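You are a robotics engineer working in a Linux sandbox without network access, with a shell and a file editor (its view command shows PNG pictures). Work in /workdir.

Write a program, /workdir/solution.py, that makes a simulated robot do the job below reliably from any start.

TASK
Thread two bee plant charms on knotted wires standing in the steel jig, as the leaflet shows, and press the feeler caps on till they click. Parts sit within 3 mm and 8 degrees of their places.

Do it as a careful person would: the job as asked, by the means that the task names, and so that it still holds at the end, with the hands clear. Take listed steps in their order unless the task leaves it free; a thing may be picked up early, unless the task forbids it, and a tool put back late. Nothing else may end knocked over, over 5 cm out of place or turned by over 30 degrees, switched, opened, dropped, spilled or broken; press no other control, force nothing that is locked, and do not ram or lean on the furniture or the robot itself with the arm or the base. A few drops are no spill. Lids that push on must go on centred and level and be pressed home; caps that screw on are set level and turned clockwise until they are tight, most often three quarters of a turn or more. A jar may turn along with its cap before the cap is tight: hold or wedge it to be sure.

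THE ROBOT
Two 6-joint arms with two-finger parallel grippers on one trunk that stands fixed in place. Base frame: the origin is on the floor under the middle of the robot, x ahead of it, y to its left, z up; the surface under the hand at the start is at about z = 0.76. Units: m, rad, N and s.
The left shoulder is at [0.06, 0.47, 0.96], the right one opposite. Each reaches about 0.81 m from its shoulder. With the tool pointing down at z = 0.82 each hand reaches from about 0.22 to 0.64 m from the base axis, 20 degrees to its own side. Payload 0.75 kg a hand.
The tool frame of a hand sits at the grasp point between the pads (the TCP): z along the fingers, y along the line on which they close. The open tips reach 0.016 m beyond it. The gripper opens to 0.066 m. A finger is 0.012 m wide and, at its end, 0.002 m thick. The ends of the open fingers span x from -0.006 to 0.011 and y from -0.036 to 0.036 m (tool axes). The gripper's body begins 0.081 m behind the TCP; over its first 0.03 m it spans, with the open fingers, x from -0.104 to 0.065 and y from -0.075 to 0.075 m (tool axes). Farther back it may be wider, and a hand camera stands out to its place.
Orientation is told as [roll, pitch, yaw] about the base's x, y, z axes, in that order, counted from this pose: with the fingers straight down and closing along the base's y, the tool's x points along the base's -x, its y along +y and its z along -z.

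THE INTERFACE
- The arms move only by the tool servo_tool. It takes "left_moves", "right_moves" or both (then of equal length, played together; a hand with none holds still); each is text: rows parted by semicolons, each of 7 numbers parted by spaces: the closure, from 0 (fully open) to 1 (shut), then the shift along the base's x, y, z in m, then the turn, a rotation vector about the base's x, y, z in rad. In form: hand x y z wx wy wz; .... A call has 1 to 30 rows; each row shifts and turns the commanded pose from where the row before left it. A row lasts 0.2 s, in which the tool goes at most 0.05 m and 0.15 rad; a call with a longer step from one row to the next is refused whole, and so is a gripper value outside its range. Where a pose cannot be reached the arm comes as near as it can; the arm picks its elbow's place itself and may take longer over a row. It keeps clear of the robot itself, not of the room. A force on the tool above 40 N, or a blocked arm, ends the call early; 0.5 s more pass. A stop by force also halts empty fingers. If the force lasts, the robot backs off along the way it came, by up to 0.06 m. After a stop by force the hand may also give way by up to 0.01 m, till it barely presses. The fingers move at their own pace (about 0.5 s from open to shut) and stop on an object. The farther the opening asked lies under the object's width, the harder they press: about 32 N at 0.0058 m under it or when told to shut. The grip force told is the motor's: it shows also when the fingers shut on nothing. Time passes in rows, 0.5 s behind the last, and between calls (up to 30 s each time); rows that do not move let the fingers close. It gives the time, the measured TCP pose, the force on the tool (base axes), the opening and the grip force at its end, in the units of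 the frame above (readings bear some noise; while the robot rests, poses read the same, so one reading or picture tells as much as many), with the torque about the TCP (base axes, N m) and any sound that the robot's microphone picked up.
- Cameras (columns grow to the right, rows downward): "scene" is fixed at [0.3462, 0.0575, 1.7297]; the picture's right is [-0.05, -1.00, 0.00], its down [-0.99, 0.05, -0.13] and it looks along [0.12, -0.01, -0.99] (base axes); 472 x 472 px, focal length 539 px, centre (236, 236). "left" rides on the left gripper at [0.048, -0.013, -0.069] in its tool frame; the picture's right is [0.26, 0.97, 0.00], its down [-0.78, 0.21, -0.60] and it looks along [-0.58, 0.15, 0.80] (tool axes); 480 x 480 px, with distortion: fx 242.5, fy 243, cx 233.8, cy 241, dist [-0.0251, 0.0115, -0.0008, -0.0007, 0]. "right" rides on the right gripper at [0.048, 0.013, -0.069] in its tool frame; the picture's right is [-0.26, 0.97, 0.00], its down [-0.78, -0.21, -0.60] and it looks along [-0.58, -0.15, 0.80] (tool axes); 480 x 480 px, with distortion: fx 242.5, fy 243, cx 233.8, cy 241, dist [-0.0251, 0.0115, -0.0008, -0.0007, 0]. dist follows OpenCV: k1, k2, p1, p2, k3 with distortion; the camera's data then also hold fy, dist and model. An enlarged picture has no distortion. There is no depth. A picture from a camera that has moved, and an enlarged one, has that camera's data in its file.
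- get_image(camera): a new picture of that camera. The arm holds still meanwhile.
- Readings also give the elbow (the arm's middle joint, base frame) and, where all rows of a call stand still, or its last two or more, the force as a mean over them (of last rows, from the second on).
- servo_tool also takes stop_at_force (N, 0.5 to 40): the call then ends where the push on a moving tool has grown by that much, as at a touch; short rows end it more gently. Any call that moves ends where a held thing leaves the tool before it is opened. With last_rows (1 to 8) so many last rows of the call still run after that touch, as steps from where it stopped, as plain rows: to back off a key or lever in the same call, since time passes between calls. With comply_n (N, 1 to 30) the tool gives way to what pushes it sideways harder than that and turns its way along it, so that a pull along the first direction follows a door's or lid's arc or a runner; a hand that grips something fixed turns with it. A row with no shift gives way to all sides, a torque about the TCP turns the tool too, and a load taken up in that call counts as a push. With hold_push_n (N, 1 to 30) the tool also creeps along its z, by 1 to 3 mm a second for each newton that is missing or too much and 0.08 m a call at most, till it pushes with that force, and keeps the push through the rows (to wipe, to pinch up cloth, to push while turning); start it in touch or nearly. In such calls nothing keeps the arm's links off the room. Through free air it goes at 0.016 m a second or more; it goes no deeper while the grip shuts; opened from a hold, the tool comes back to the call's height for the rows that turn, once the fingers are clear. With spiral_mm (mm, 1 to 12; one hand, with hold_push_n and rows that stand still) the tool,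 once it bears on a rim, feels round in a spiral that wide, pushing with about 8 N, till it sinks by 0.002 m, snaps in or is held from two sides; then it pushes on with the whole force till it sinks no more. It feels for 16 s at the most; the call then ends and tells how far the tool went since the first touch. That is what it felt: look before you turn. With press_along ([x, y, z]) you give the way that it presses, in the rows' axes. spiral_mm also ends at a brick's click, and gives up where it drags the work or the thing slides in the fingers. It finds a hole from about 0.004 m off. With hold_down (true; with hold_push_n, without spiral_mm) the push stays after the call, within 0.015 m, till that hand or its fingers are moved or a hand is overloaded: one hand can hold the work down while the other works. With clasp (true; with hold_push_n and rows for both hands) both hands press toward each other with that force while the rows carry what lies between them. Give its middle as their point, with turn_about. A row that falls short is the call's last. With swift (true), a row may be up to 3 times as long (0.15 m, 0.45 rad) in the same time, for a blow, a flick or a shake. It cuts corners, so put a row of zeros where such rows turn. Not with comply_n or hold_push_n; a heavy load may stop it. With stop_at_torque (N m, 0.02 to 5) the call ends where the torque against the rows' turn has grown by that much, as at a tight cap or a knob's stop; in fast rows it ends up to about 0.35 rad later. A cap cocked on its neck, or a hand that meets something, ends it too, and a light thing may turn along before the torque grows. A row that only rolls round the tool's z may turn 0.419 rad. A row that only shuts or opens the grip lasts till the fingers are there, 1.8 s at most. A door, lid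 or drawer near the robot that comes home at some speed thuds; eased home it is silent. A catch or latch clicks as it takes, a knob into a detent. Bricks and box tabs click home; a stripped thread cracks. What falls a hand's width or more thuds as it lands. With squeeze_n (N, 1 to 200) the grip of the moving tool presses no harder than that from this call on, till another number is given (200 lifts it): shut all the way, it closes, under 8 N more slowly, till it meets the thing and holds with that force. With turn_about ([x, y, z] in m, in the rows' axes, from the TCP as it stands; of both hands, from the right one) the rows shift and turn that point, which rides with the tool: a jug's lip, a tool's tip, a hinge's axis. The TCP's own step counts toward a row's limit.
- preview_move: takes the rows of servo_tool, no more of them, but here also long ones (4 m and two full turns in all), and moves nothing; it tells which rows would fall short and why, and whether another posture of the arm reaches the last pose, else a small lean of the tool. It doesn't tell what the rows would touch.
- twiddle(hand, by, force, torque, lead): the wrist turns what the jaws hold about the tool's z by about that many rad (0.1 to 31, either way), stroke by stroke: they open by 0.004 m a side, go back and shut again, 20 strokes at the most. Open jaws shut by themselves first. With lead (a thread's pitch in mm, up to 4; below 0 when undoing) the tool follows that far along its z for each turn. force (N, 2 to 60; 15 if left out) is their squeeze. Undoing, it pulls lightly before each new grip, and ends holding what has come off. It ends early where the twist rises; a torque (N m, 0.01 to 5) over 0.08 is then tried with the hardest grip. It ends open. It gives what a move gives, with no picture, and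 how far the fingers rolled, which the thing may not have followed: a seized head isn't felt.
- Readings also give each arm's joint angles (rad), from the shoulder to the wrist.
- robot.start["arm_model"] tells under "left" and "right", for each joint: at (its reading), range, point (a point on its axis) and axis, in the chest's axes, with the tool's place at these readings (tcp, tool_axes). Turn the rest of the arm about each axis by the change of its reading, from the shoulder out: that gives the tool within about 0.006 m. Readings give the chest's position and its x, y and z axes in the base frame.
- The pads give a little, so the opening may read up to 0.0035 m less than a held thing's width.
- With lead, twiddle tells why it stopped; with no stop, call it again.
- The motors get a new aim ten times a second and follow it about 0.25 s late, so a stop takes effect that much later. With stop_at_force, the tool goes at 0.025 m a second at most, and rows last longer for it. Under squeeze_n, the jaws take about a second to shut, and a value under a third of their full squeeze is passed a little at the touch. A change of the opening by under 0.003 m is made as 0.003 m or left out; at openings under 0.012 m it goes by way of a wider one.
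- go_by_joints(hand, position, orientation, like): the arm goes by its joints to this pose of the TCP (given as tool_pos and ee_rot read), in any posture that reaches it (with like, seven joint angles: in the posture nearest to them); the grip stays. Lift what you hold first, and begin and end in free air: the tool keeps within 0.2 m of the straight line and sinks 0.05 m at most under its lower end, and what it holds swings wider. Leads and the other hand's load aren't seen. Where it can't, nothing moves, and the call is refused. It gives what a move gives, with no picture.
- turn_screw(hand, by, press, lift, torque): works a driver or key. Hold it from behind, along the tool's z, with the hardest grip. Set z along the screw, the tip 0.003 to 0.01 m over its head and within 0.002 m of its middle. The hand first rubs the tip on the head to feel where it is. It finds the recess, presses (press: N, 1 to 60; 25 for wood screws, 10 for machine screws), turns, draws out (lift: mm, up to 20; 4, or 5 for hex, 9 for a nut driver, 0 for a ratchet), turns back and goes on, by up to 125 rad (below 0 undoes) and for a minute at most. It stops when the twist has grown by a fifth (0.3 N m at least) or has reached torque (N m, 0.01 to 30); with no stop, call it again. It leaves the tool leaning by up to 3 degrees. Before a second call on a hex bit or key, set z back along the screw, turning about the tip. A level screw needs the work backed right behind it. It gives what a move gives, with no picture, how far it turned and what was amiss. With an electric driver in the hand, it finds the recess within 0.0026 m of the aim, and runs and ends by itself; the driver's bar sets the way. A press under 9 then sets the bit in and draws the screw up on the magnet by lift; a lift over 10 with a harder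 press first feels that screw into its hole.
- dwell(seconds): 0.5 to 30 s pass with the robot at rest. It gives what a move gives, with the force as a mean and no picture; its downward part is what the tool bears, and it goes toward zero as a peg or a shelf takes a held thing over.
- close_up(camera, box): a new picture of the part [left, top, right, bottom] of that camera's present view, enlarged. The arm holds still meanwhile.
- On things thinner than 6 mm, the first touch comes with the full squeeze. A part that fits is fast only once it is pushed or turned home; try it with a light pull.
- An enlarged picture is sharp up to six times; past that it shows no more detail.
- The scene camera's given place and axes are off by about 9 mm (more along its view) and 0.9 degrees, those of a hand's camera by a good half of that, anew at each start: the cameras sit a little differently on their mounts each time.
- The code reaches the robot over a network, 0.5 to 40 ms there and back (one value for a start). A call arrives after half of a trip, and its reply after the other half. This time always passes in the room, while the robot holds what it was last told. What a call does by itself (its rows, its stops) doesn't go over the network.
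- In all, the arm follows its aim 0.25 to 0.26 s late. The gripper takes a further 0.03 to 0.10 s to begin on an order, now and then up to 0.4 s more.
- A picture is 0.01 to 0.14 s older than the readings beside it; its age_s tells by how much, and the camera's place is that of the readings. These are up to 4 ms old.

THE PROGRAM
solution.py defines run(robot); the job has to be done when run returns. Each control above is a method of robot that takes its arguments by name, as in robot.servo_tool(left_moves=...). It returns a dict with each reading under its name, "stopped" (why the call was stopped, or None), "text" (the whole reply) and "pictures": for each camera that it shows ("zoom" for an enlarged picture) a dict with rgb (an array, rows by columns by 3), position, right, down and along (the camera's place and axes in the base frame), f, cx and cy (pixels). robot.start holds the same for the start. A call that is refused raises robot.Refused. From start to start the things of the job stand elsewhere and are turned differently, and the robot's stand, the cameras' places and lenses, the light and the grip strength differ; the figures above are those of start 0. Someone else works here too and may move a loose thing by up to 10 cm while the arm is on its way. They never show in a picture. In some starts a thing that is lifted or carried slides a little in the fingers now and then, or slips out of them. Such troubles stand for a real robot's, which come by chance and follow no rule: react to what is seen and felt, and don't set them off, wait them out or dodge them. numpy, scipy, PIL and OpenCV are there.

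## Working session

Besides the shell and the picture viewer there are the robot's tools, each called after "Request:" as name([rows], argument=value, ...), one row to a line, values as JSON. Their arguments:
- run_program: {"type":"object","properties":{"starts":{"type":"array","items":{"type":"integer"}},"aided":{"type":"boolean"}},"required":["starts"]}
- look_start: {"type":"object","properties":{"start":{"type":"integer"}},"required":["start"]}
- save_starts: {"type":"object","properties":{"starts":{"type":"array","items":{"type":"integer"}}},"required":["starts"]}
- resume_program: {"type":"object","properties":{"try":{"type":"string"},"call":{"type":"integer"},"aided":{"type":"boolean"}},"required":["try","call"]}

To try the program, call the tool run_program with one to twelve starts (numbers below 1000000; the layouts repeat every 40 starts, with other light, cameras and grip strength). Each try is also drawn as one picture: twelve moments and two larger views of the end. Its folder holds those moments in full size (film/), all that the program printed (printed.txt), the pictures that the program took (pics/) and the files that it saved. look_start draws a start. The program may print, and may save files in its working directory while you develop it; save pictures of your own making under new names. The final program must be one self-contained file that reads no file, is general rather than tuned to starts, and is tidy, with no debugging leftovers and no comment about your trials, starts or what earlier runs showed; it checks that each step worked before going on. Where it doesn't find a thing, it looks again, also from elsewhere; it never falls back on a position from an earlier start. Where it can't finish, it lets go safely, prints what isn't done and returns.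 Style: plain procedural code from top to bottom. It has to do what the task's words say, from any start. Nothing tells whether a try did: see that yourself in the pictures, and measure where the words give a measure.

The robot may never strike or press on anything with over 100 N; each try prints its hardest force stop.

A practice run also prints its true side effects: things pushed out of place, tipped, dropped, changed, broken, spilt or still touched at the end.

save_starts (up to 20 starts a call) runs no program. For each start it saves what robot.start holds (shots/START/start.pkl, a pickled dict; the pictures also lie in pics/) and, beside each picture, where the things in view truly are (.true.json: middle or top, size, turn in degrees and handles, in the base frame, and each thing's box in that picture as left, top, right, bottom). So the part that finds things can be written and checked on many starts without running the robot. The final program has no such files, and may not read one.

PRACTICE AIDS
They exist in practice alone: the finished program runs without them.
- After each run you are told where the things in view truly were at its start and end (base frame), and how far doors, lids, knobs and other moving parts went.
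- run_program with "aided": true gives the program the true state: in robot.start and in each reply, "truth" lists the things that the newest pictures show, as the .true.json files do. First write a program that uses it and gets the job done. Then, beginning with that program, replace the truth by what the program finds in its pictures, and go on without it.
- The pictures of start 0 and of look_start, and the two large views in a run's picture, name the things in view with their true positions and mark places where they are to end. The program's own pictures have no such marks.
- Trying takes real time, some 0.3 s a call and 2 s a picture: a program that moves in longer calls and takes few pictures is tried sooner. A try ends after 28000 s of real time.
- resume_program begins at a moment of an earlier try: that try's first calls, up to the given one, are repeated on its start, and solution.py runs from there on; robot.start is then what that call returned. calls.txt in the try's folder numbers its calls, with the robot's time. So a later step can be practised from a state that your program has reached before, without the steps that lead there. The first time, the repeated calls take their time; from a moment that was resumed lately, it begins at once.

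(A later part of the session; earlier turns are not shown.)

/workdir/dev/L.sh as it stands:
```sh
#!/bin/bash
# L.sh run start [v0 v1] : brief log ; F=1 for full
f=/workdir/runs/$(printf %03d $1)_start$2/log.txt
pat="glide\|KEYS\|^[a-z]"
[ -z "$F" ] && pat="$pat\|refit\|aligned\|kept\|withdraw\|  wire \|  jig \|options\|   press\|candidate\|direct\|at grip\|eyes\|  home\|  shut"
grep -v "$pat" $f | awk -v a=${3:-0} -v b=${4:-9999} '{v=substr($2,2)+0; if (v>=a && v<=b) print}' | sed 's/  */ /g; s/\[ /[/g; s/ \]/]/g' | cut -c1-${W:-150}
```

```bash
cd /workdir; W=190 dev/L.sh 29 1 | sed -n '1,400p' | grep -v "inspect\|studied" | head -150
```

```text
 4.2 v0 board [-485. 60. -760.] was [-485. 60. -760.]
 44.6 v8 pad left [-0.04 -0.6 -0.28] 0.63
 44.6 v8 calibrated left 8 [2. 1.9 1.2 1.4 1.1 3.6 2.4 1.] [-10. 1. 5. 82. 15. -54.] [1.86 0.81 1.67 8.07 -0.37 -6.64]
 89.2 v16 pad right [0.97 0.59 -1.02] 0.61
 89.2 v16 calibrated right 8 [2. 2.8 1. 1.5 0.8 2.9 2. 1.5] [-4. 15. 0. -25. 29. 8.] [-5.92 -6.78 -1.3 5.92 2.83 -1.98]
 89.2 v16 shoulders [-431.42 523.95 201.71] [-429.06 -419.96 205.18]
 244.8 v33 ===== wire 0 47
 244.8 v33 HEMMED cap [94.22 129.29 6.33] yaw -176.1 tilt 86.4 inf
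 244.8 v33 slides cap [(3.0, array([-24., 21.])), (1.5, array([-15., 13.])), (12.1, array([15., -13.])), (13.4, array([24., -21.])), (2.0, array([-27., -18.])), (1.2, array([-17., -11.])), (
 244.8 v33 SLIDE [-16.59 -11.16 0.] right 0.1 [54. -101. 24.] tool z [0. 0.5 -0.87] x [-0. -0.87 -0.5]
 281.9 v33 block [53.27 -100.59 25.37] 21.9
 281.9 v33 drag [-16.59 -11.16 0.] -90.0 [-3.8, -2.3, 2.8] [-0.1, 0.06, 0.01] 21.9
 283.5 v33 drag [-17.03 -11.08 0.27] -89.9 [4.4, 2.6, 5.6] [-0.07, 0.12, 0.2] 21.9
 285.0 v33 drag [-16.47 -10.77 0.16] -89.8 [13.5, 6.9, 1.2] [-0.06, 0.16, 0.25] 21.9
 286.5 v33 drag [-13.61 -9.43 0.23] -90.2 [13.4, 8.1, 0.3] [-0.04, -0.02, 0.02] 21.9
 288.0 v33 drag [-10.02 -7.64 0.31] -90.6 [12.8, 7.7, -0.8] [-0.01, 0.0, -0.02] 21.9
 289.6 v33 drag [-6.65 -6.05 0.31] -90.9 [12.7, 8.0, 0.3] [-0.06, -0.04, -0.07] 21.9
 291.1 v33 drag [-3.1 -4.35 0.19] -91.2 [13.0, 8.1, 0.0] [-0.1, -0.11, -0.15] 21.9
 292.6 v33 drag [0.12 -2.62 0.09] -91.3 [12.8, 9.0, 0.9] [0.03, -0.12, -0.15] 21.9
 293.7 v33 board now [-14.34 -7.32 -0.] yaw -1.4 tilt 0.0 [('cap', 5), ('wings', 13)]
 344.0 v39 follow 1.36 -2.9 -2.1 [1.6 1.7 2. 2.8 1. 1.1]
 344.0 v39 board now [-11.35 -5.37 -0.] yaw -2.7 tilt 0.0 []
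 377.8 v43 HEMMED cap [99.16 139.44 5.92] yaw -171.6 tilt 88.0 5.718796108858964
 377.8 v43 slides cap [(2.6, array([-15., 13.])), (11.6, array([15., -13.])), (12.8, array([25., -20.])), (2.3, array([-16., -12.])), (11.3, array([16., 12.])), (12.3, array([26., 19.])), (1
 377.8 v43 SLIDE [-15.99 -12.01 0.] right 0.1 [54. -101. 24.] tool z [0. 0.5 -0.87] x [-0. -0.87 -0.5]
 413.1 v43 block [53.76 -100.12 24.36] 21.9
 413.1 v43 drag [-15.99 -12.01 0.] -90.0 [-5.3, -2.0, 2.8] [-0.13, -0.1, -0.04] 21.9
 414.6 v43 drag [-16.12 -11.97 0.12] -89.8 [3.0, -0.2, 5.1] [-0.13, 0.1, 0.11] 21.9
 416.1 v43 drag [-15.9 -11.75 -0.02] -89.7 [12.3, 7.7, 0.9] [0.08, 0.19, 0.3] 21.9
 417.7 v43 drag [-12.86 -10.35 -0.14] -90.1 [12.0, 7.9, -0.1] [0.0, 0.07, 0.1] 21.9
 419.2 v43 drag [-9.23 -8.25 0.03] -90.5 [13.1, 8.6, -0.2] [-0.05, -0.01, -0.02] 21.9
 420.7 v43 drag [-5.63 -6.49 -0.3] -90.8 [13.3, 9.6, 0.2] [-0.03, -0.08, -0.08] 21.9
 422.2 v43 drag [-2.59 -4.61 -0.21] -90.9 [11.8, 8.9, -0.7] [-0.01, -0.03, -0.07] 21.9
 423.8 v43 drag [0.65 -2.54 -0.19] -91.1 [12.4, 8.2, -0.3] [-0.05, 0.02, -0.07] 22.1
 424.9 v43 board now [-26.48 -13.03 -0.] yaw -3.8 tilt 0.0 [('cap', 14), ('wings', 17)]
 442.3 v43 fell short left [0.99 0.76 0.62 -0.01 1.81 0.79] [0.99 0.8 0.53 -0.02 1.85 0.78] clock: 442.3

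 488.0 v50 follow 1.5 -3.3 -2.1 [3.3 1.5 4.1 1.7 1.9 3.4 4.3]
 488.0 v50 board now [-23.03 -11.21 -0.] yaw -5.3 tilt 0.0 []
 520.9 v54 HEMMED cap [-91.72 -27.17 6.28] yaw -143.2 tilt 99.5 4.9111671858846915
 520.9 v54 grasp cap right [-91.72 -27.17 6.28] yaw -143.2 tilt 99.5 width 13 open 19 cost 4.9 tool z [0.08 -0.33 -0.94] x [0.99 0.15 0.03]
 622.9 v60 HEMMED cap [-92.51 -27.83 5.85] yaw -141.3 tilt 100.2 4.073270124816322
 622.9 v60 grasp cap right [-92.51 -27.83 5.85] yaw -141.3 tilt 100.2 width 13 open 16 cost 4.1 tool z [0.26 0.05 -0.96] x [0.9 0.36 0.26]
 708.7 v66 HEMMED cap [-92.31 -27.29 6.21] yaw 39.3 tilt 100.8 5.494513585640259
 708.7 v66 grasp cap right [-92.31 -27.29 6.21] yaw 39.3 tilt 100.8 width 13 open 16 cost 5.5 tool z [0.22 -0.28 -0.93] x [-0.97 -0.19 -0.17]
 791.2 v72 HEMMED cap [-92.31 -28.01 5.84] yaw -128.8 tilt 101.3 8.004497104776137
 791.2 v72 grasp cap right [-92.31 -28.01 5.84] yaw -128.8 tilt 101.3 width 13 open 16 cost 8.0 tool z [0.04 -0.29 -0.96] x [0.99 0.15 -0.]
 896.7 v80 grasp wire left [54.52 94.85 133.46] yaw 0.0 tilt 0.2 width 5 open 14 cost 0.0 tool z [0.61 -0. -0.79] x [-0.79 -0. -0.61]
 952.9 v85 thread wire left 0 -72 tool z [0.18 -0.56 -0.81] x [-0.24 0.77 -0.59]
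 996.2 v91 in True [0.24 0.54 -5.89] [2.7, -2.6, 0.2]
1027.3 v93 ===== wire 1 162
1179.1 v109 HEMMED cap [-91.65 -28.72 6.05] yaw 81.0 tilt 105.5 7.772892223483173
1179.1 v109 slides cap [(0.2, array([16., -12.])), (inf, array([25., -20.])), (-0.7, array([15., 13.])), (-0.2, array([25., 20.])), (0.8, array([35., 29.]))] 7.7
1179.1 v109 SLIDE [15.38 12.79 -0.] right 0.1 [54. -101. 24.] tool z [0. 0.5 -0.87] x [-0. -0.87 -0.5]
1221.6 v109 block [53.44 -100.92 24.3] 21.9
1221.6 v109 drag [15.38 12.79 0.] -90.0 [-3.2, -1.5, 2.1] [-0.13, -0.15, -0.06] 21.9
1223.2 v109 drag [15. 12.44 0.28] -89.7 [-13.5, -9.0, 6.7] [-0.06, -0.25, -0.08] 21.9
1224.7 v109 drag [11.31 10.54 0.4] -89.3 [-12.0, -6.7, 5.9] [0.05, -0.01, 0.09] 21.9
1226.2 v109 drag [8.25 9.17 0.47] -89.0 [-14.0, -9.4, 7.1] [0.01, -0.06, 0.1] 21.9
1227.7 v109 drag [5.19 7.58 0.82] -88.8 [-15.4, -10.6, 8.7] [0.04, -0.04, 0.19] 21.9
1229.2 v109 drag [3.34 6.22 0.66] -88.6 [-15.9, -10.6, 9.1] [-0.02, -0.02, 0.2] 21.9
1230.8 v109 drag [-0.79 3.79 0.86] -88.5 [-15.5, -9.7, 7.9] [0.01, 0.0, 0.24] 22.1
1231.9 v109 board now [-8.83 -4.93 -0.] yaw -3.8 tilt 0.0 [('cap', 3)]
1300.1 v117 follow -1.06 1.6 2.1 [1.6 2.7 2.8 3.8 3. 1.6 1.4 3.3]
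1300.1 v117 board now [-10.56 -6.97 -0.] yaw -2.8 tilt 0.0 []
1330.4 v121 HEMMED cap [94.95 142.21 6.89] yaw 91.5 tilt 104.9 inf
1330.4 v121 slides cap [(0.1, array([-15., 13.])), (12.3, array([15., -13.])), (inf, array([25., -20.])), (-0.3, array([-16., -12.])), (11.5, array([16., 12.])), (12.5, array([26., 19.])), (
1330.4 v121 SLIDE [-16.02 -11.98 0.] right 0.1 [54. -101. 24.] tool z [0. 0.5 -0.87] x [-0. -0.87 -0.5]
1360.7 v121 block [52.85 -101.43 22.75] 21.9
1360.7 v121 drag [-16.02 -11.98 0.] -89.6 [-2.3, -1.4, 1.8] [-0.12, -0.06, 0.01] 21.9
1362.3 v121 drag [-16.32 -11.73 0.08] -89.5 [6.8, 2.4, 5.1] [-0.11, 0.28, 0.26] 21.9
1363.8 v121 drag [-15.46 -11.27 -0.01] -89.7 [12.7, 6.6, 2.2] [0.03, 0.16, 0.14] 22.1
1365.3 v121 drag [-11.42 -9.56 -0.17] -90.2 [12.6, 7.8, 0.9] [0.05, 0.33, 0.19] 22.1
1366.8 v121 drag [-8.57 -8.08 -0.12] -90.6 [13.5, 7.9, 1.5] [0.01, 0.16, 0.02] 21.9
1368.3 v121 drag [-4.99 -6.12 -0.25] -91.0 [13.1, 8.8, 1.4] [0.0, 0.08, -0.1] 21.9
1369.9 v121 drag [-1.36 -4.02 -0.07] -91.2 [12.7, 8.0, 1.0] [0.03, 0.14, -0.08] 21.9
1371.4 v121 drag [1.63 -2.32 -0.28] -91.3 [12.7, 8.6, 0.4] [0.01, 0.15, -0.13] 22.1
1372.5 v121 board now [-25.32 -14.27 -0.] yaw -4.6 tilt 0.0 []
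1442.6 v129 follow 1.26 -1.8 -1.6 [1.4 2.9 5.9 1.6 2. 0.9 3.1 2.6]
1442.6 v129 board now [-23.32 -12.86 -0.] yaw -5.8 tilt 0.0 []
1473.3 v133 HEMMED cap [-92.04 -27.36 5.4] yaw 79.1 tilt 103.7 9.691718247893007
1473.3 v133 slides cap [(inf, array([16., -12.])), (-0.3, array([15., 13.])), (0.2, array([24., 21.])), (1.3, array([34., 29.]))] 9.5
1473.3 v133 SLIDE [15.28 12.9 -0.] right 0.1 [54. -101. 24.] tool z [0. 0.5 -0.87] x [-0. -0.87 -0.5]
1516.2 v133 block [54.07 -99.72 24.45] 21.9
1516.2 v133 drag [15.28 12.9 0.] -89.8 [-6.6, -3.2, 1.7] [-0.07, -0.29, -0.19] 21.9
1517.8 v133 drag [14.95 12.65 0.37] -89.5 [-13.1, -7.2, 6.5] [-0.01, -0.04, 0.01] 21.9
1519.3 v133 drag [11.63 11.35 0.51] -89.2 [-14.2, -8.9, 7.7] [0.01, -0.15, 0.09] 21.9
1520.8 v133 drag [8.65 9.71 0.48] -88.9 [-16.8, -11.3, 10.0] [-0.01, -0.05, 0.12] 21.9
1522.3 v133 drag [5.62 8.1 0.68] -88.6 [-15.8, -10.2, 8.9] [-0.04, 0.04, 0.17] 21.9
1523.9 v133 drag [0.27 5.33 0.76] -88.5 [-12.0, -9.7, 6.6] [0.05, 0.18, 0.34] 22.1
1525.4 v133 drag [-2.41 3.67 0.68] -88.3 [-12.0, -9.6, 7.5] [0.07, 0.11, 0.41] 22.1
1526.5 v133 board now [-7.66 -6.93 -0.] yaw -4.4 tilt 0.0 [('cap', 8)]
1596.3 v141 follow -1.33 1.0 1.5 [1.1 1.9 3.5 2. 2.7 1.3 1.1 2.1]
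1596.3 v141 board now [-8.75 -8.4 -0.] yaw -3.0 tilt 0.0 []
1629.0 v145 HEMMED cap [92.33 144.41 6.7] yaw -92.8 tilt 105.4 inf
1629.0 v145 slides cap [(0.4, array([-15., 13.])), (inf, array([15., -13.])), (inf, array([25., -20.])), (0.0, array([-16., -12.])), (11.6, array([16., 12.])), (12.5, array([26., 19.])), (13
1629.0 v145 SLIDE [-16.01 -11.99 0.] right 0.1 [54. -101. 24.] tool z [0. 0.5 -0.87] x [-0. -0.87 -0.5]
1664.1 v145 block [53.95 -100.75 24.07] 21.9
1664.1 v145 drag [-16.01 -11.99 0.] -89.4 [-2.0, -2.1, 3.6] [-0.14, 0.1, 0.11] 21.9
1665.7 v145 drag [-16.11 -11.95 0.08] -89.5 [6.2, 1.6, 5.6] [-0.06, 0.21, 0.24] 21.9
1667.2 v145 drag [-15.43 -11.62 0.01] -89.6 [14.6, 7.9, 1.9] [0.01, 0.22, 0.26] 22.1
1668.7 v145 drag [-12.53 -10.21 -0.09] -90.0 [13.4, 7.0, 2.0] [0.01, 0.18, 0.13] 21.9
1670.2 v145 drag [-8.79 -8.22 -0.09] -90.4 [12.6, 7.9, 0.7] [-0.03, 0.09, 0.0] 21.9
1671.7 v145 drag [-5.67 -6.46 -0.08] -90.8 [12.6, 8.1, 1.5] [0.0, 0.09, -0.02] 21.9
1673.3 v145 drag [-2.46 -4.6 -0.15] -91.0 [13.2, 8.0, 1.7] [-0.01, 0.03, -0.11] 21.9
1674.8 v145 drag [-0.11 -3.1 -0.1] -91.2 [13.2, 8.2, 0.7] [-0.01, -0.04, -0.16] 21.9
1675.9 v145 board now [-21.95 -14.95 -0.] yaw -4.7 tilt 0.0 []
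1694.2 v145 fell short left [0.98 0.78 0.53 -0.01 1.88 1.03] [0.97 0.81 0.46 -0.01 1.9 1.03] clock: 1694.2
1738.3 v152 follow 0.8 -2.2 -1.5 [2.1 1.5 6.5 1.6 1.8 3.9 4.8]
1738.3 v152 board now [-19.59 -13.64 -0.] yaw -5.5 tilt 0.0 []
1771.8 v156 HEMMED cap [96.31 154.11 6.94] yaw -96.4 tilt 105.0 inf
1771.8 v156 slides cap [(inf, array([16., -12.])), (11.2, array([15., 13.])), (12.2, array([25., 20.])), (13.2, array([35., 29.]))] 9.5
1771.8 v156 push cap left [96.31 154.11 6.94] yaw -96.4 tilt 105.0 -> [98.65 147.66 6.94] yaw -121.8 tilt 105.0 from [101.88 172.82 6.4] way [12.79 -20.31 0.] tool z [0.46 -0.15 -0.88] y [-0
1800.2 v158 pushed to [105.45 171.22 3.87] [-7.3, 4.8, 3.8]
1820.7 v160 HEMMED cap [96.08 154.53 7.] yaw -107.1 tilt 104.7 inf
1820.7 v160 slides cap [(inf, array([16., -12.])), (11.0, array([15., 13.])), (12.0, array([25., 20.])), (13.0, array([35., 29.]))] 9.3
1820.7 v160 push cap left [96.08 154.53 7.] yaw -107.1 tilt 104.7 -> [99.87 146.14 7.] yaw -137.5 tilt 104.7 from [100.9 172.29 7.47] way [11.05 -21.31 0.] tool z [0.42 -0.47 -0.77] y [0.29 
1852.6 v162 pushed to [114.63 150.93 5.86] [-5.7, 3.6, 4.0]
1877.7 v164 grasp wire right [55.36 -100.05 133.44] yaw 0.0 tilt 2.5 width 5 open 14 cost 0.0 tool z [0.59 0.03 -0.81] x [-0.81 0.02 -0.59]
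1924.2 v169 thread wire right 1 0 tool z [0.59 0.02 -0.81] x [-0.81 -0. -0.59]
1944.1 v171 SLID
1948.8 v173 SLID
1954.5 v175 SLID
1954.5 v175 in True [-0.71 -0.04 -5.65] [-1.1, -1.4, 2.3]
1988.3 v177 ===== tail 0 309
2025.7 v181 grasp tail left [-50.81 104.94 20.7] yaw 110.3 tilt 0.8 width 12 open 21 cost 0.0 tool z [-0.16 -0.58 -0.8] x [0.22 0.77 -0.6]
2074.3 v186 thread tail left 0 144 tool z [0.2 -0.6 -0.78] x [-0.26 0.73 -0.63]
2121.1 v192 SLID
2121.1 v192 in True [0.18 -0.25 -4.84] [2.3, -1.3, 0.7]
2163.6 v194 ===== tail 1 320
2163.6 v194 grasp tail right [-50.44 -105.88 20.25] yaw 163.0 tilt 0.3 width 12 open 21 cost 0.0 tool z [0.36 -0.48 -0.8] x [-0.48 0.63 -0.61]
2224.5 v200 thread tail right 1 180 tool z [0.53 -0.34 -0.78] x [-0.62 0.47 -0.63]
2270.8 v206 SLID
2270.8 v206 in True [-1.59 1.96 -1.04] [1.7, 3.1, 5.7]
2296.5 v212 in True [-0.65 0.62 -3.92] [-1.7, 0.3, 0.1]
2338.7 v214 ===== body 0 335
2362.5 v218 grasp body left [17.48 237.71 12.09] yaw 0.3 tilt 0.3 width 14 open 23 cost 0.0 tool z [0.6 0.13 -0.79] x [-0.77 -0.17 -0.61]
2411.6 v223 thread body left 0 -96 tool z [0.08 -0.61 -0.79] x [-0.1 0.78 -0.61]
2451.1 v229 in True [1.96 -1. 0.06] [3.6, -3.2, 5.5]
2476.1 v235 in True [-0.14 1.05 -3.88] [4.0, -3.8, 0.0]
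2514.1 v237 ===== body 1 353
2514.1 v237 grasp body right [-134.84 139.65 12.36] yaw 0.5 tilt 0.4 width 14 open 23 cost 0.0 tool z [0.49 0.36 -0.8] x [-0.64 -0.47 -0.6]
2565.2 v242 thread body right 1 48 tool z [0.05 0.63 -0.77] x [-0.08 -0.77 -0.64]
2603.2 v248 in True [1.13 0.55 -0.29] [3.8, 0.9, 5.0]
2610.7 v250 SLID
2624.5 v254 in True [-0.03 0.1 -6.21] [-3.3, -1.2, -0.7]
2670.5 v256 ===== collar 0 364
2702.4 v260 grasp collar left [-51.04 155.2 20.34] yaw -0.2 tilt 1.7 width 14 open 23 cost 0.0 tool z [0.7 -0.02 -0.72] x [-0.72 -0.02 -0.7]
2769.5 v266 thread collar left 0 0 tool z [0.68 -0.03 -0.74] x [-0.74 -0.04 -0.68]
2808.1 v272 SLID
```

```bash
cd /workdir; ls -l --time-style=full-iso solution.py runs/029_start*/film.png | awk '{print $6,$7,$9}'; sed -i 's/  shut"/  shut\\|   drag"/' dev/L.sh; W=200 dev/L.sh 29 1 290 999 | head -90
```

```text
1970-01-01 00:00:00.000000000 runs/029_start0/film.png
1970-01-01 00:00:00.000000000 runs/029_start1/film.png
1970-01-01 00:00:00.000000000 runs/029_start11/film.png
1970-01-01 00:00:00.000000000 runs/029_start12/film.png
1970-01-01 00:00:00.000000000 runs/029_start16/film.png
1970-01-01 00:00:00.000000000 runs/029_start2/film.png
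1970-01-01 00:00:00.000000000 runs/029_start4/film.png
1970-01-01 00:00:00.000000000 runs/029_start5/film.png
1970-01-01 00:00:00.000000000 runs/029_start6/film.png
1970-01-01 00:00:00.000000000 runs/029_start7/film.png
1970-01-01 00:00:00.000000000 runs/029_start8/film.png
1970-01-01 00:00:00.000000000 runs/029_start9/film.png
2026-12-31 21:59:21.436956322 solution.py
2984.0 v291 inspect wings [-118.36 -104.82 5.12] yaw 168.1 tilt 89.9 0.82 [0.83 0.8] 220 [31. 2. 3. 4. 5. 45. 47. 41. 43.]
3002.6 v293 inspect wings [-97.34 217.95 7.31] yaw 152.7 tilt 0.3 0.77 [0.84 0.66] 162 [25. 0. 13. 2. 6. 30. 21. 31. 35.]
3002.6 v293 grasp wings left [-97.34 217.95 7.31] yaw 152.7 tilt 0.3 width 9 open 18 cost 0.5 tool z [-0.32 -0.63 -0.71] x [0.33 0.63 -0.71]
3048.1 v298 studied [-48.43 68.04 209.6] yaw -4.2 tilt 111.1 [-1.01 0.88 0.67 0.1 -0.04 0.19] [0.68 0.62 0.63] 151 [20. 19. 6. 12. 4. 23. 12. 25. 31.]
3048.1 v298 thread wings left 0 -180 tool z [0.01 -0.72 -0.7] x [-0.02 0.7 -0.72]
3078.2 v304 SLID
3078.2 v304 in True [0.1 0.35 -5.17] [0.9, -0.8, 1.4]
3105.0 v306 inspect wings [9.38 34.8 111.14] yaw 0.5 tilt 1.6 0.8 [0.84 0.74] 176 [19. 0. 5. 0. 5. 31. 36. 41. 40.]
3105.0 v306 ===== wings 1 406
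3105.0 v306 grasp wings right [-118.36 -104.82 5.12] yaw 168.1 tilt 89.9 width 18 open 27 cost 0.8 tool z [0.31 -0.06 -0.95] x [0.93 -0.18 0.32]
3155.8 v311 studied [-74.46 63.65 207.78] yaw -122.9 tilt 117.2 [0.11 0.72 -3.18 0.81 1.01 -0.24] [0.79 0.66 0.82] 205 [51. 18. 4. 14. 4. 31. 29. 26. 28.]
3155.8 v311 thread wings right 1 -180 tool z [0.99 0.14 0.01] x [-0.14 0.99 0.05]
3181.7 v313 SLID
3249.5 v319 inspect wire [10.25 35.48 135.41] yaw 0.2 tilt 1.0 0.75 [0.76 0.71] 58 [50. 8.]
3249.5 v319 no way for left [6.27 11.56]
3265.8 v321 inspect wire [13.02 -31.67 135.35] yaw 0.8 tilt 1.2 0.72 [0.78 0.58] 45 [35. 10.]
3286.3 v322 no way for left [12.79 13.5]
3293.0 v324 studied [-74.32 63. 202.85] yaw -118.8 tilt 114.0 [0.96 0.62 -0.64 1.1 0.57 -1.79] [0.64 0.66 0.78] 182 [38. 18. -0. 14. 1. 32. 24. 28. 28.]
3293.0 v324 thread wings right 1 -180 tool z [0.99 0.13 0.03] x [-0.13 0.99 0.06]
3316.7 v326 SLID
3320.0 v328 SLID
3364.4 v332 inspect wire [9.62 34.4 135.3] yaw 0.2 tilt 1.7 0.72 [0.71 0.7] 45 [36. 9.]
3379.9 v334 inspect wire [15.48 -32.11 135.13] yaw 0.8 tilt 1.6 0.71 [0.54 0.76] 58 [46. 12.]
3394.3 v334 lay down [-24.75 -245.9 4.7] yaw 90.0 tilt 90.0 2.1
3405.3 v334 laid [-25.22 -246.27 2.82] yaw 88.9 tilt 89.8 [-0.5, -1.1, 0.8]
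3426.2 v336 inspect wings [-25.47 -246.33 5.66] yaw 89.5 tilt 89.7 0.84 [0.85 0.82] 218 [26. 8. 4. 6. 6. 37. 37. 48. 47.]
3426.2 v336 grasp wings right [-25.47 -246.33 5.66] yaw 89.5 tilt 89.7 width 18 open 27 cost 0.8 tool z [-0. -0.14 -0.99] x [0.02 -0.99 0.14]
3474.6 v341 studied [-73.32 60.99 196.38] yaw -142.7 tilt 102.0 [0. 0.01 0.14 -0.05 0.06 -0.19] [0.76 0.71 0.85] 229 [46. 20. 3. 17. 4. 33. 40. 32. 34.]
3474.6 v341 thread wings right 1 -180 tool z [1. 0.02 0.01] x [-0.02 1. -0.01]
3512.9 v345 SLID
3550.5 v349 inspect wire [8.97 35.43 135.57] yaw 0.2 tilt 1.7 0.73 [0.78 0.67] 50 [41. 9.]
3565.2 v351 inspect wire [14.83 -31.05 135.07] yaw 0.7 tilt 1.8 0.74 [0.77 0.61] 59 [49. 10.]
3595.9 v352 no way for left [13.5 13.5]
3595.9 v352 no way for left [13.5 12.61]
3609.0 v354 studied [-73.2 61.28 199.63] yaw -120.5 tilt 111.5 [-0.94 0.18 -0.83 1.92 0.68 -3.08] [0.7 0.71 0.75] 192 [41. 13. -1. 13. 1. 41. 26. 33. 26.]
3609.0 v354 thread wings right 1 -180 tool z [1. 0.02 -0.02] x [-0.02 1. 0.]
3654.9 v358 SLID
3708.1 v362 inspect wire [9.31 35.22 135.16] yaw 0.2 tilt 1.4 0.73 [0.72 0.68] 41 [35. 6.]
3725.1 v364 inspect wire [14.92 -31.54 135.43] yaw 0.7 tilt 1.6 0.76 [0.7 0.77] 65 [54. 11.]
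3742.2 v364 lay down [-24.75 -245.9 4.7] yaw 90.0 tilt 90.0 2.1
3753.8 v364 laid [-24.85 -245.54 3.45] yaw 89.5 tilt 89.8 [0.7, 0.0, 1.4]
3772.5 v366 inspect wings [-25.44 -246.33 5.04] yaw 92.7 tilt 90.2 0.83 [0.86 0.79] 217 [27. 0. 8. 4. 7. 41. 43. 45. 43.]
3772.5 v366 grasp wings right [-25.44 -246.33 5.04] yaw 92.7 tilt 90.2 width 18 open 27 cost 0.8 tool z [0. -0.02 -1.] x [0.02 -1. 0.02]
3819.8 v371 studied [-74.32 64.15 201.95] yaw -121.6 tilt 120.0 [-0.29 0.18 -0.92 0.22 0.32 -1.14] [0.79 0.68 0.8] 206 [42. 20. 4. 17. 3. 35. 31. 25. 30.]
3819.8 v371 thread wings right 1 -180 tool z [0.99 -0.11 0.01] x [0.11 0.99 0.01]
3845.6 v373 SLID
3848.9 v375 SLID
3848.9 v375 no way for right [2.75 13.5]
3895.9 v379 inspect wire [8.81 35.22 135.46] yaw 0.2 tilt 1.6 0.72 [0.69 0.72] 52 [42. 10.]
3923.2 v381 inspect wire [15.42 -31.42 135.14] yaw 0.7 tilt 1.7 0.75 [0.77 0.66] 58 [50. 8.]
3954.9 v384 studied [-73.64 68.11 200.26] yaw -135.8 tilt 119.5 [-0.42 0.77 -0.57 1.68 0.52 -2.62] [0.64 0.7 0.75] 187 [36. 20. 1. 14. 2. 22. 27. 27. 38.]
3954.9 v384 thread wings right 1 -180 tool z [0.99 -0.11 0.01] x [0.11 0.99 0.01]
3979.6 v386 SLID
4005.0 v389 Traceback (most recent call last):
```

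```bash
cd /workdir; F=1 W=170 dev/L.sh 29 1 311 317; F=1 W=170 dev/L.sh 29 1 324 330; cd dev; python dv.py 29 1 "list(range(311,315))+list(range(324,330))+[343,344]" 0.85 320
```

```text
3155.8 v311 refit wings [-74.46 63.65 207.78] yaw -122.9 tilt 117.2 [-1.19 -2.2 2.09 0.77 -1.07 0.07] [0.79 0.66 0.82] 205
3155.8 v311 studied [-74.46 63.65 207.78] yaw -122.9 tilt 117.2 [0.11 0.72 -3.18 0.81 1.01 -0.24] [0.79 0.66 0.82] 205 [51. 18. 4. 14. 4. 31. 29. 26. 28.]
3155.8 v311 direct 1.7330360214969214
3155.8 v311 thread wings right 1 -180 tool z [0.99 0.14 0.01] x [-0.14 0.99 0.05]
3181.7 v313 aligned [-2.62 1.62 -0.69] 0.47 21
3181.7 v313 refit wings [15.32 -32.48 157.93] yaw -179.0 tilt 0.2 [0.27 0.09 -0.18 1.08 -0.46 -0.24] [0.86 0.75] 165
3181.7 v313 kept [0.86 0.21] 86 [-0.04 0.32]
3181.7 v313 SLID
3181.7 v313 wire [15.4 -32.91 135.27] yaw 0.8 tilt 2.1 [0. 0.75] [0. 48.4] 23
3198.3 v315 aligned [0.77 -0.56 -0.14] 0.38 12
3198.3 v315 refit wings [14.05 -32.41 156.69] yaw -178.4 tilt 0.6 [-0.18 -0.05 0.61 -1.18 0.6 0.28] [0.86 0.81] 174
3198.3 v315 kept [0.86 0.73] 161 [-0.02 1.12]
3198.3 v315 wire [14.94 -32.59 135.3] yaw 0.8 tilt 1.7 [0. 0.79] [0. 60.] 30
3227.8 v317 jig [11.95 1.37 1.3] yaw 0.8 tilt 0.0 [0.83 0.86] 463
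3293.0 v324 refit wings [-74.32 63. 202.85] yaw -118.8 tilt 114.0 [0.77 -0.79 0.71 0.41 -1.34 1.67] [0.64 0.66 0.78] 182
3293.0 v324 studied [-74.32 63. 202.85] yaw -118.8 tilt 114.0 [0.96 0.62 -0.64 1.1 0.57 -1.79] [0.64 0.66 0.78] 182 [38. 18. -0. 14. 1. 32. 24. 28. 28.]
3293.0 v324 direct 2.6905476233001577
3293.0 v324 thread wings right 1 -180 tool z [0.99 0.13 0.03] x [-0.13 0.99 0.06]
3316.7 v326 aligned [-2.29 1.7 -0.47] 0.44 20
3316.7 v326 refit wings [14.37 -31.17 159.29] yaw 179.7 tilt 0.7 [0.02 -0.92 -1.15 2.19 -1.03 -0.47] [0.86 0.36] 108
3316.7 v326 kept [0.87 0.18] 81 [0.19 -0.03]
3316.7 v326 SLID
3316.7 v326 wire [17.62 -34.5 136.46] yaw 0.8 tilt 1.9 [0. 0.74] [0. 52.] 24
3320.0 v328 aligned [-2.39 1.38 0.35] 0.51 27
3320.0 v328 refit wings [15.97 -32.57 158.36] yaw -179.2 tilt 0.5 [0.69 0.62 1.14 1.63 -0.78 -0.32] [0.8 0.82] 163
3320.0 v328 kept [0.87 0.35] 106 [-0.16 -0.17]
3320.0 v328 SLID
3320.0 v328 wire [17.39 -34.44 135.21] yaw 0.8 tilt 1.9 [0. 0.72] [0. 53.2] 23
3348.2 v330 jig [11.41 1.49 0.84] yaw 0.8 tilt 0.0 [0.77 0.82] 359
```

View /workdir/dev/m.png

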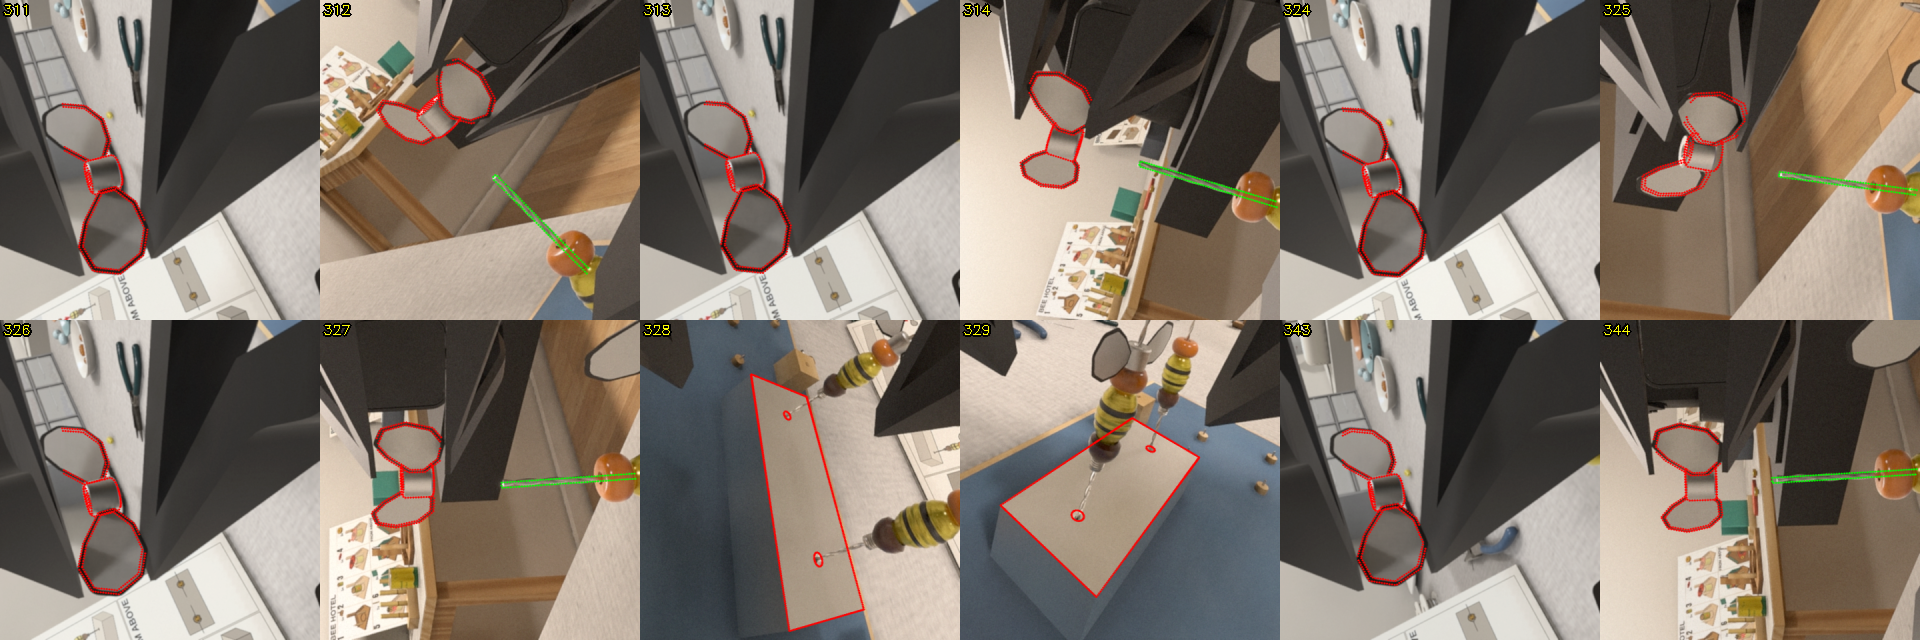

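```bash
cd /workdir; cat src/30_fit.py
```

```text
# ---------------------------------------------------------------- fitting shapes to pictures

CHANCE, SURE = 0.3, 0.55  # the edge scores that clutter reaches, and from which a fit is believed


def scale_at(view, point):
    """Pixels to the millimetre."""
    return view["f"] / max(carry(inverse(view["pose"]), point)[2], 10)


def tone_slopes(rgb, blur):
    """Slopes of brightness and warmth along the rows, then down the columns."""
    logs = np.log(cv2.GaussianBlur(rgb, (0, 0), blur) + 10)
    tones = logs @ np.float32([[0.33, 0.5], [0.33, 0.5], [0.33, -1]])
    return np.dstack([cv2.Sobel(tones, -1, 1, 0, scale=0.125), cv2.Sobel(tones, -1, 0, 1, scale=0.125)])


def edge_strength(slopes, normals, contrast):
    """How strong an edge with these outward normals and this contrast is."""
    across = slopes[..., :2] * normals[..., :1] + slopes[..., 2:] * normals[..., 1:]
    along = slopes[..., 2:] * normals[..., :1] - slopes[..., :2] * normals[..., 1:]
    signed = -(across * contrast).sum(-1) - 1.2 * np.abs((along * contrast).sum(-1))
    return np.maximum(np.where(np.any(contrast, -1), signed, 0.7 * (length(across) - 1.2 * length(along))), 0)


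def near_screens(view, kind, pose, without, reach):
    """Those screens of a view that come near a part."""
    balls = load_balls(kind, pose)
    solids = screens(view, without)
    grown = [planes - [0, 0, 0, reach + balls[:, 3].max()] for planes in solids]
    return [planes for planes, near in zip(solids, hidden(view["pose"][:3, 3], balls[:, :3], grown).any(0)) if near]


def outline(view, shape, pose, solids, spacing):
    """The visible outline: world points, pixels, outward normals in the picture, and the piece of each."""
    rows, seen_from = [], inverse(view["pose"]) @ pose
    for number, (points, _, _) in enumerate(shape["pieces"]):
        local = carry(seen_from, points)
        flat = local[:, :2] * (max(seen_from[2, 3], 10) / np.maximum(local[:, 2:], 10))
        loop = cv2.convexHull(np.float32(flat), returnPoints=False)[:, 0]
        ahead = np.r_[loop[1:], loop[0]]
        sides = flat[ahead] - flat[loop]
        lengths = np.hypot(*sides.T) + 1e-9
        run = np.cumsum(lengths)
        at = np.arange(spacing / 2, run[-1], spacing)
        side = np.searchsorted(run, at)
        share = ((run[side] - at) / lengths[side])[:, None]
        rows.append(np.hstack([points[loop[side]] * share + points[ahead[side]] * (1 - share),
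                               sides[side, ::-1] * [1, -1] / lengths[side, None], np.full((len(at), 1), number)]))
    rows = np.vstack(rows)
    points = carry(pose, rows[:, :3])
    pixels = project(view, points)
    solids = solids + [moved_planes(pose, planes) for planes in shape["solids"]]
    shown = in_picture(view, pixels) & ~hidden(view["pose"][:3, 3], points, solids).any(1)
    return points[shown], pixels[shown], rows[shown, 3:5], rows[shown, 5].astype(int)


def edge_maps(view, at, half, contrasts, slack):
    """Edge scores around a point at 3 px/mm, for each contrast and 16 directions, spread by slack mm."""
    step, size = scale_at(view, at) / 3, int(6 * half)
    corner = project(view, at) - step * size / 2
    grid = corner + step * np.stack(np.meshgrid(np.arange(size), np.arange(size)), -1)
    slopes = tone_slopes(sample(cv2.GaussianBlur(view["rgb"], (0, 0), 0.4 * step), grid), 0.5)
    maps = []
    for contrast in contrasts:
        for angle in np.arange(16) * np.pi / 8:
            strength = edge_strength(slopes, np.float32([np.cos(angle), np.sin(angle)]), np.float32(contrast))
            score = strength / (strength + 0.04)
            for _ in range(int(3 * slack)):
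                score = np.maximum(score, cv2.dilate(score, np.ones((3, 3))) * (1 - 0.12 / slack))
            maps.append(score - cv2.blur(score, (31, 31)) * 0.5 - CHANCE / 2)
    return np.array(maps), corner, step


def search(kind, guesses, views, reach, without, rounds):
    """The best poses of a part near some guesses at one place, and the best guess of each tilt. Shifts go up to reach."""
    shape, at = SHAPES[kind], guesses[0][:3, 3]
    contrasts = sorted({contrast for _, contrast, _ in shape["pieces"]})
    layers = np.array([16 * contrasts.index(contrast) for _, contrast, _ in shape["pieces"]])
    weights = np.array([weight for _, _, weight in shape["pieces"]], np.float32)
    shifts = np.stack(np.meshgrid(*[np.linspace(-far, far, 2 * int(far / 0.7) + 1) for far in reach]), -1).reshape(-1, 3)
    half = max(length(points).max() for points, _, _ in shape["pieces"]) + 1.5 * length(reach) + 6
    tables = []
    for view in views:
        maps, corner, step = edge_maps(view, at, half, contrasts, 1.2)
        moves = np.round((project(view, at + shifts) - project(view, at)) / step / 2) @ [2, 2 * maps.shape[2]]
        moves, which = np.unique(moves.astype(int), return_inverse=True)
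        tables.append((view, near_screens(view, kind, guesses[0], without, 20), maps, corner, step, moves, which))

    def tried(pose):
        pose, total = frame(pose[:3, :3], at), -0.3 * length(shifts / (np.array(reach) + 0.1)) ** 2
        for view, solids, maps, corner, step, moves, which in tables:
            _, pixels, normals, pieces = outline(view, shape, pose, solids, 1.0)
            layer = layers[pieces] + np.round(np.arctan2(normals[:, 1], normals[:, 0]) * 8 / np.pi).astype(int) % 16
            places = np.round((pixels - corner) / step).astype(int) @ [1, maps.shape[2]] + layer * maps[0].size
            total = total + (weights[pieces] @ maps.take(places[:, None] + moves, mode="clip"))[which]
        return total.max(), shift(shifts[total.argmax()]) @ pose

    found = sorted((tried(guess) for guess in guesses), key=lambda trial: -trial[0])
    by_tilt = {round(pose[2, 2], 1): pose for _, pose in found[::-1]}
    for count, spread in rounds:
        found = sorted(found, key=lambda trial: -trial[0])[:count]
        for number in range(len(found)):
            for _ in range(12 if spread else 0):
                trial = tried(nudged(found[number][1], np.r_[RNG.normal(0, spread, 3), 0, 0, 0]))
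                found[number] = max(found[number], trial, key=lambda trial: trial[0])
    return [pose for _, pose in found] + list(by_tilt.values())


def refine(kind, pose, views, spread=(0.15, 0.15, 0.15, 3, 3, 3), without=(), reaches=(1.2, 1.2, 0.8, 0.8, 0.5, 0.35, 0.35)):
    """Draws a part's outline onto the nearest edges. Each view may be off by its slack.

    Returns the pose, the mean edge score in all and in each view, how much outline each view shows, the
    evidence over chance in all and for each piece, and the views' offsets.
    """
    shape, start, offsets = SHAPES[kind], pose, np.zeros((len(views), 2))
    contrasts, weights = (np.array([piece[column] for piece in shape["pieces"]]) for column in (1, 2))
    solids = [near_screens(view, kind, pose, without, 3) for view in views]
    prior = np.r_[spread, np.repeat([view["slack"] for view in views], 2)] ** -2.0
    for reach in reaches:
        rows, gaps_seen, trust, scores, counts, owners = [], [], [], [], [], []
        for number, view in enumerate(views):
            points, pixels, normals, pieces = outline(view, shape, pose, solids[number], 0.4)
            if len(points) == 0:
                continue
            scale, places = scale_at(view, pose[:3, 3]), np.linspace(-reach, reach, 25)
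            line = pixels[:, None] + scale * (offsets[number] + places[:, None] * normals[:, None])
            strength = edge_strength(sample(view["slopes"], line), normals[:, None], contrasts[pieces, None])
            gap, best = peak(np.sqrt(strength) * np.exp(-0.7 * (places / reach) ** 2), places)
            slopes = pixel_slopes(view, points, normals) / scale
            rows.append(np.hstack([np.cross(points - pose[:3, 3], slopes), slopes, np.kron(np.eye(len(views))[number], normals)]))
            gaps_seen.append(gap)
            trust.append(weights[pieces] * best ** 2 / (best ** 2 + 0.02))
            nearby = strength[:, np.abs(places) <= max(0.15, 1 / scale)].max(1)
            scores.append(nearby / (nearby + 0.012))
            counts.append(weights[pieces] * 0.4)
            owners.append(np.c_[pieces, np.full(len(pieces), number)])
        if not rows:
            nothing = np.zeros(len(views))
            return dict(pose=start, score=0.0, evidence=0.0, offsets=offsets, shown=nothing, scores=nothing, pieces=0 * weights)
        rows, gap, trust, scores, counts, owners = (np.concatenate(part) for part in (rows, gaps_seen, trust, scores, counts, owners))
        change, so_far = np.zeros(len(prior)), np.r_[twist_between(start, pose), offsets.ravel()]
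        for width in (1.0, 0.5, 0.35, 0.35):
            weight = trust / (1 + ((gap - rows @ change) / (width * reach)) ** 2) ** 2 / 0.4 ** 2
            normal = rows.T @ (rows * weight[:, None]) + np.diag(prior)
            change = np.linalg.solve(normal, rows.T @ (weight * gap) - prior * so_far)
        pose, offsets = nudged(pose, change[:6]), offsets + change[6:].reshape(-1, 2)
    shown = np.bincount(owners[:, 1], counts, len(views))
    return dict(pose=pose, score=scores @ counts / counts.sum(), evidence=(scores - CHANCE) @ counts, offsets=offsets,
                shown=shown, scores=np.bincount(owners[:, 1], scores * counts, len(views)) / (shown + 1),
                pieces=np.bincount(owners[:, 0], (scores - CHANCE) * counts, len(weights)))


def believed(fit, evidence=60):
    return fit["score"] > SURE and fit["evidence"] > evidence


def borne_out(fit, score):
    """Whether each view that should show a fair length of the outline does so."""
    return ((fit["scores"] > score) | (fit["shown"] < 7)).all()


def shown_by_all(fit, shown):
    """Whether every view shows some mm of the outline clearly."""
    return (fit["scores"] > SURE).all() and (fit["shown"] > shown).all()


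def best_fit(fits):
    return max(fits, key=lambda fit: fit["evidence"])


def resting_turns(kind):
    """The ways in which a part may stand or lie."""
    tilts, steps = {"wings": ((0, 20, 90, 110, 180, -20, -90, -110), 12), "cap": ((0, 80, 105, 130, -80, -105, -130), 9),
                    "tail": ((0, 60, 100, 180, -60, -100), 6), "head": ((0, 90, 180, -90), 6)}.get(kind, ((0, 90), 8))
    turns = [spin(2, yaw) @ spin(1, np.radians(tilt)) for tilt in tilts
             for yaw in np.arange(steps if tilt % 180 or kind in ("wings", "cap") else 1) * np.pi / steps]
    return [turn @ spin(2, angle) for turn in turns for angle in np.arange(12 if kind == "head" else 1) * np.pi / 6]


def identify(kind, place, views, reach, without, upright):
    """The pose of a part that is near a place, upright or else turned in any way."""
    def best_of(poses):
        return best_fit(refine(kind, pose, views, without=without) for pose in poses)

    guesses = [shift(place) @ turn for turn in resting_turns(kind) if turn[2, 2] > 0.99 or not upright]
    fit = best_of(search(kind, guesses, views, reach, without, ((4, 0.1),) if upright else ((12, 0.15), (4, 0.07))))
    spins = 24 if kind in ("head", "cap") else 1
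    spun = [fit["pose"] @ spin(2, angle) @ spin(0, flip) for angle in np.arange(spins) * np.pi / 12 for flip in (0, np.pi)]
    return best_fit([fit, best_of(search(kind, spun, views, (1.5, 1.5, 1.5), without, ((6, 0.07),)))])


def refit(thing, views, reach, turn, pose=None):
    """The pose of a thing that may have shifted by up to reach, and turned by about turn, from its last or a given pose."""
    kind, pose = thing["kind"], thing["pose"] if pose is None else pose
    if kind == "wire":
        guesses, spread = [shift(place) @ pose for place in ring_places(reach, 1.2)], (turn / 4, turn / 4, 0.001, reach, reach, reach)
    else:
        turns = [nudged(pose, np.r_[way * turn, 0, 0, 0]) for way in np.vstack([np.eye(3), -np.eye(3)]) if turn > 0.12]
        guesses = [pose] + search(kind, [pose] + turns, views, (reach,) * 3, [thing], ((1 + len(turns) // 2, turn / 1.5),))
        spread = (turn,) * 3 + (reach / 2,) * 3
    fit = best_fit(refine(kind, guess, views, spread, [thing]) for guess in guesses)
    if kind in ROUND:
        fit["pose"] = fit["pose"] @ spin(2, -yaw_of(inverse(pose) @ fit["pose"]))
    mark(views, kind, fit); log("  refit", kind, show(fit["pose"]), twist_between(pose, fit["pose"]) * [57, 57, 57, 1, 1, 1], fit["scores"], round(fit["evidence"]))  #DEV
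    return fit


def ring_places(reach, spacing):
    """Level shifts that cover a disc."""
    return np.vstack([np.zeros(3)] + [turned([(0, ring * spacing)], 6 * ring) for ring in range(1, round(reach / spacing) + 1)])


def wire_aside(wire, view, reach):
    """The level direction across a view, and how far along it a standing wire's foot and top show from where they were."""
    pose, places = wire["pose"], np.arange(-reach - 3, reach + 3.1, 0.2)
    across = unit(np.cross(UP, view["pose"][:3, 3] - pose[:3, 3]))
    ends = np.stack(np.meshgrid(np.arange(-2.4, 2.5, 0.4), np.arange(-reach, reach + 0.1, 0.2)), -1).reshape(-1, 2)
    points, _, normals, _ = outline(view, SHAPES["wire"], pose, near_screens(view, "wire", pose, [wire], 3), 0.5)
    if len(points) == 0:
        return across, np.zeros(2)
    pixels = project(view, points[:, None] + places[:, None] * across)
    strength = edge_strength(sample(view["slopes"], pixels), normals[:, None], np.zeros(2)) * in_picture(view, pixels)
    down = -carry(inverse(pose), points)[:, 2] / (WIRE - 25)
    columns = np.round((ends @ [down, 1 - down] - places[0]) / 0.2).astype(int).clip(0, len(places) - 1)
    total = (strength / (strength + 0.012))[np.arange(len(points)), columns].sum(1) - ((ends / [1.5, reach / 2]) ** 2).sum(1)
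    return across, ends[total.argmax()]


def fit_wire(wire, views, reach):
    """The pose of a standing wire whose top may have leant over by up to reach since it was last seen."""
    across, aside = (np.array(column) for column in zip(*[wire_aside(wire, view, reach) for view in views]))
    foot, top = np.linalg.solve(across.T @ across + 0.01 * np.eye(3), across.T @ aside).T
    guess = nudged(wire["pose"], np.r_[np.cross(UP, top - foot) / (WIRE - 25), top])
    fit = best_fit(refine("wire", guess @ shift(rise * UP), views, (0.008, 0.008, 0.001, 1, 1, 0.7), [wire], (0.8, 0.6, 0.4, 0.3))
                   for rise in (0, -1.3, 1.3, -2.6, 2.6, 3.9))
    mark(views, "wire", fit); log("  wire", show(fit["pose"]), fit["scores"], fit["shown"], round(fit["evidence"]))  #DEV
    return fit


def fit_jig(views, reach):
    """The pose of the jig, which may have slid by up to reach since it was last seen."""
    guesses = [STATE["jig"] @ spin(2, angle) for angle in np.arange(-reach, reach + 0.1, 2) / 100]
    guesses = [STATE["jig"]] + search("jig", guesses, views, (reach, reach, 0), (), ((3, 0),))
    fit = best_fit(refine("jig", guess, views, (1e-4, 1e-4, 0.03, 2, 2, 0.3)) for guess in guesses)
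    mark(views, "jig", fit); log("  jig", show(fit["pose"]), fit["scores"], round(fit["evidence"]))  #DEV
    return fit


def aligned(view, holder):
    """The view with its camera moved so that the other hand's fingers show where that hand's joints put them."""
    SHAPES["fingers"] = fingers_shape(ARM[holder]["opening"])
    pads, bare = tool_pose(holder) @ shift(PAD), dict(view, slack=0.01, arms={view["camera"]: view["arms"][view["camera"]]})
    guesses = [pads] + search("fingers", [pads], [bare], (3.5, 3.5, 3.5), (), ())
    fit = best_fit(refine("fingers", guess, [bare], (1e-3,) * 3 + (1.5,) * 3) for guess in guesses)
    moved = fit["pose"][:3, 3] - pads[:3, 3]
    sight = unit(pads[:3, 3] - view["pose"][:3, 3])
    moved -= sight * (moved @ sight)
    log("  aligned", moved, round(fit["score"], 2), round(fit["evidence"]))  #DEV
    if fit["evidence"] < 8:
        return dict(view, slack=1.2)
    realign(view, shift(-moved) @ view["pose"])  #DEV
    return dict(view, pose=shift(-moved) @ view["pose"], slack=0.25 if fit["score"] > 0.5 else 0.8)
```

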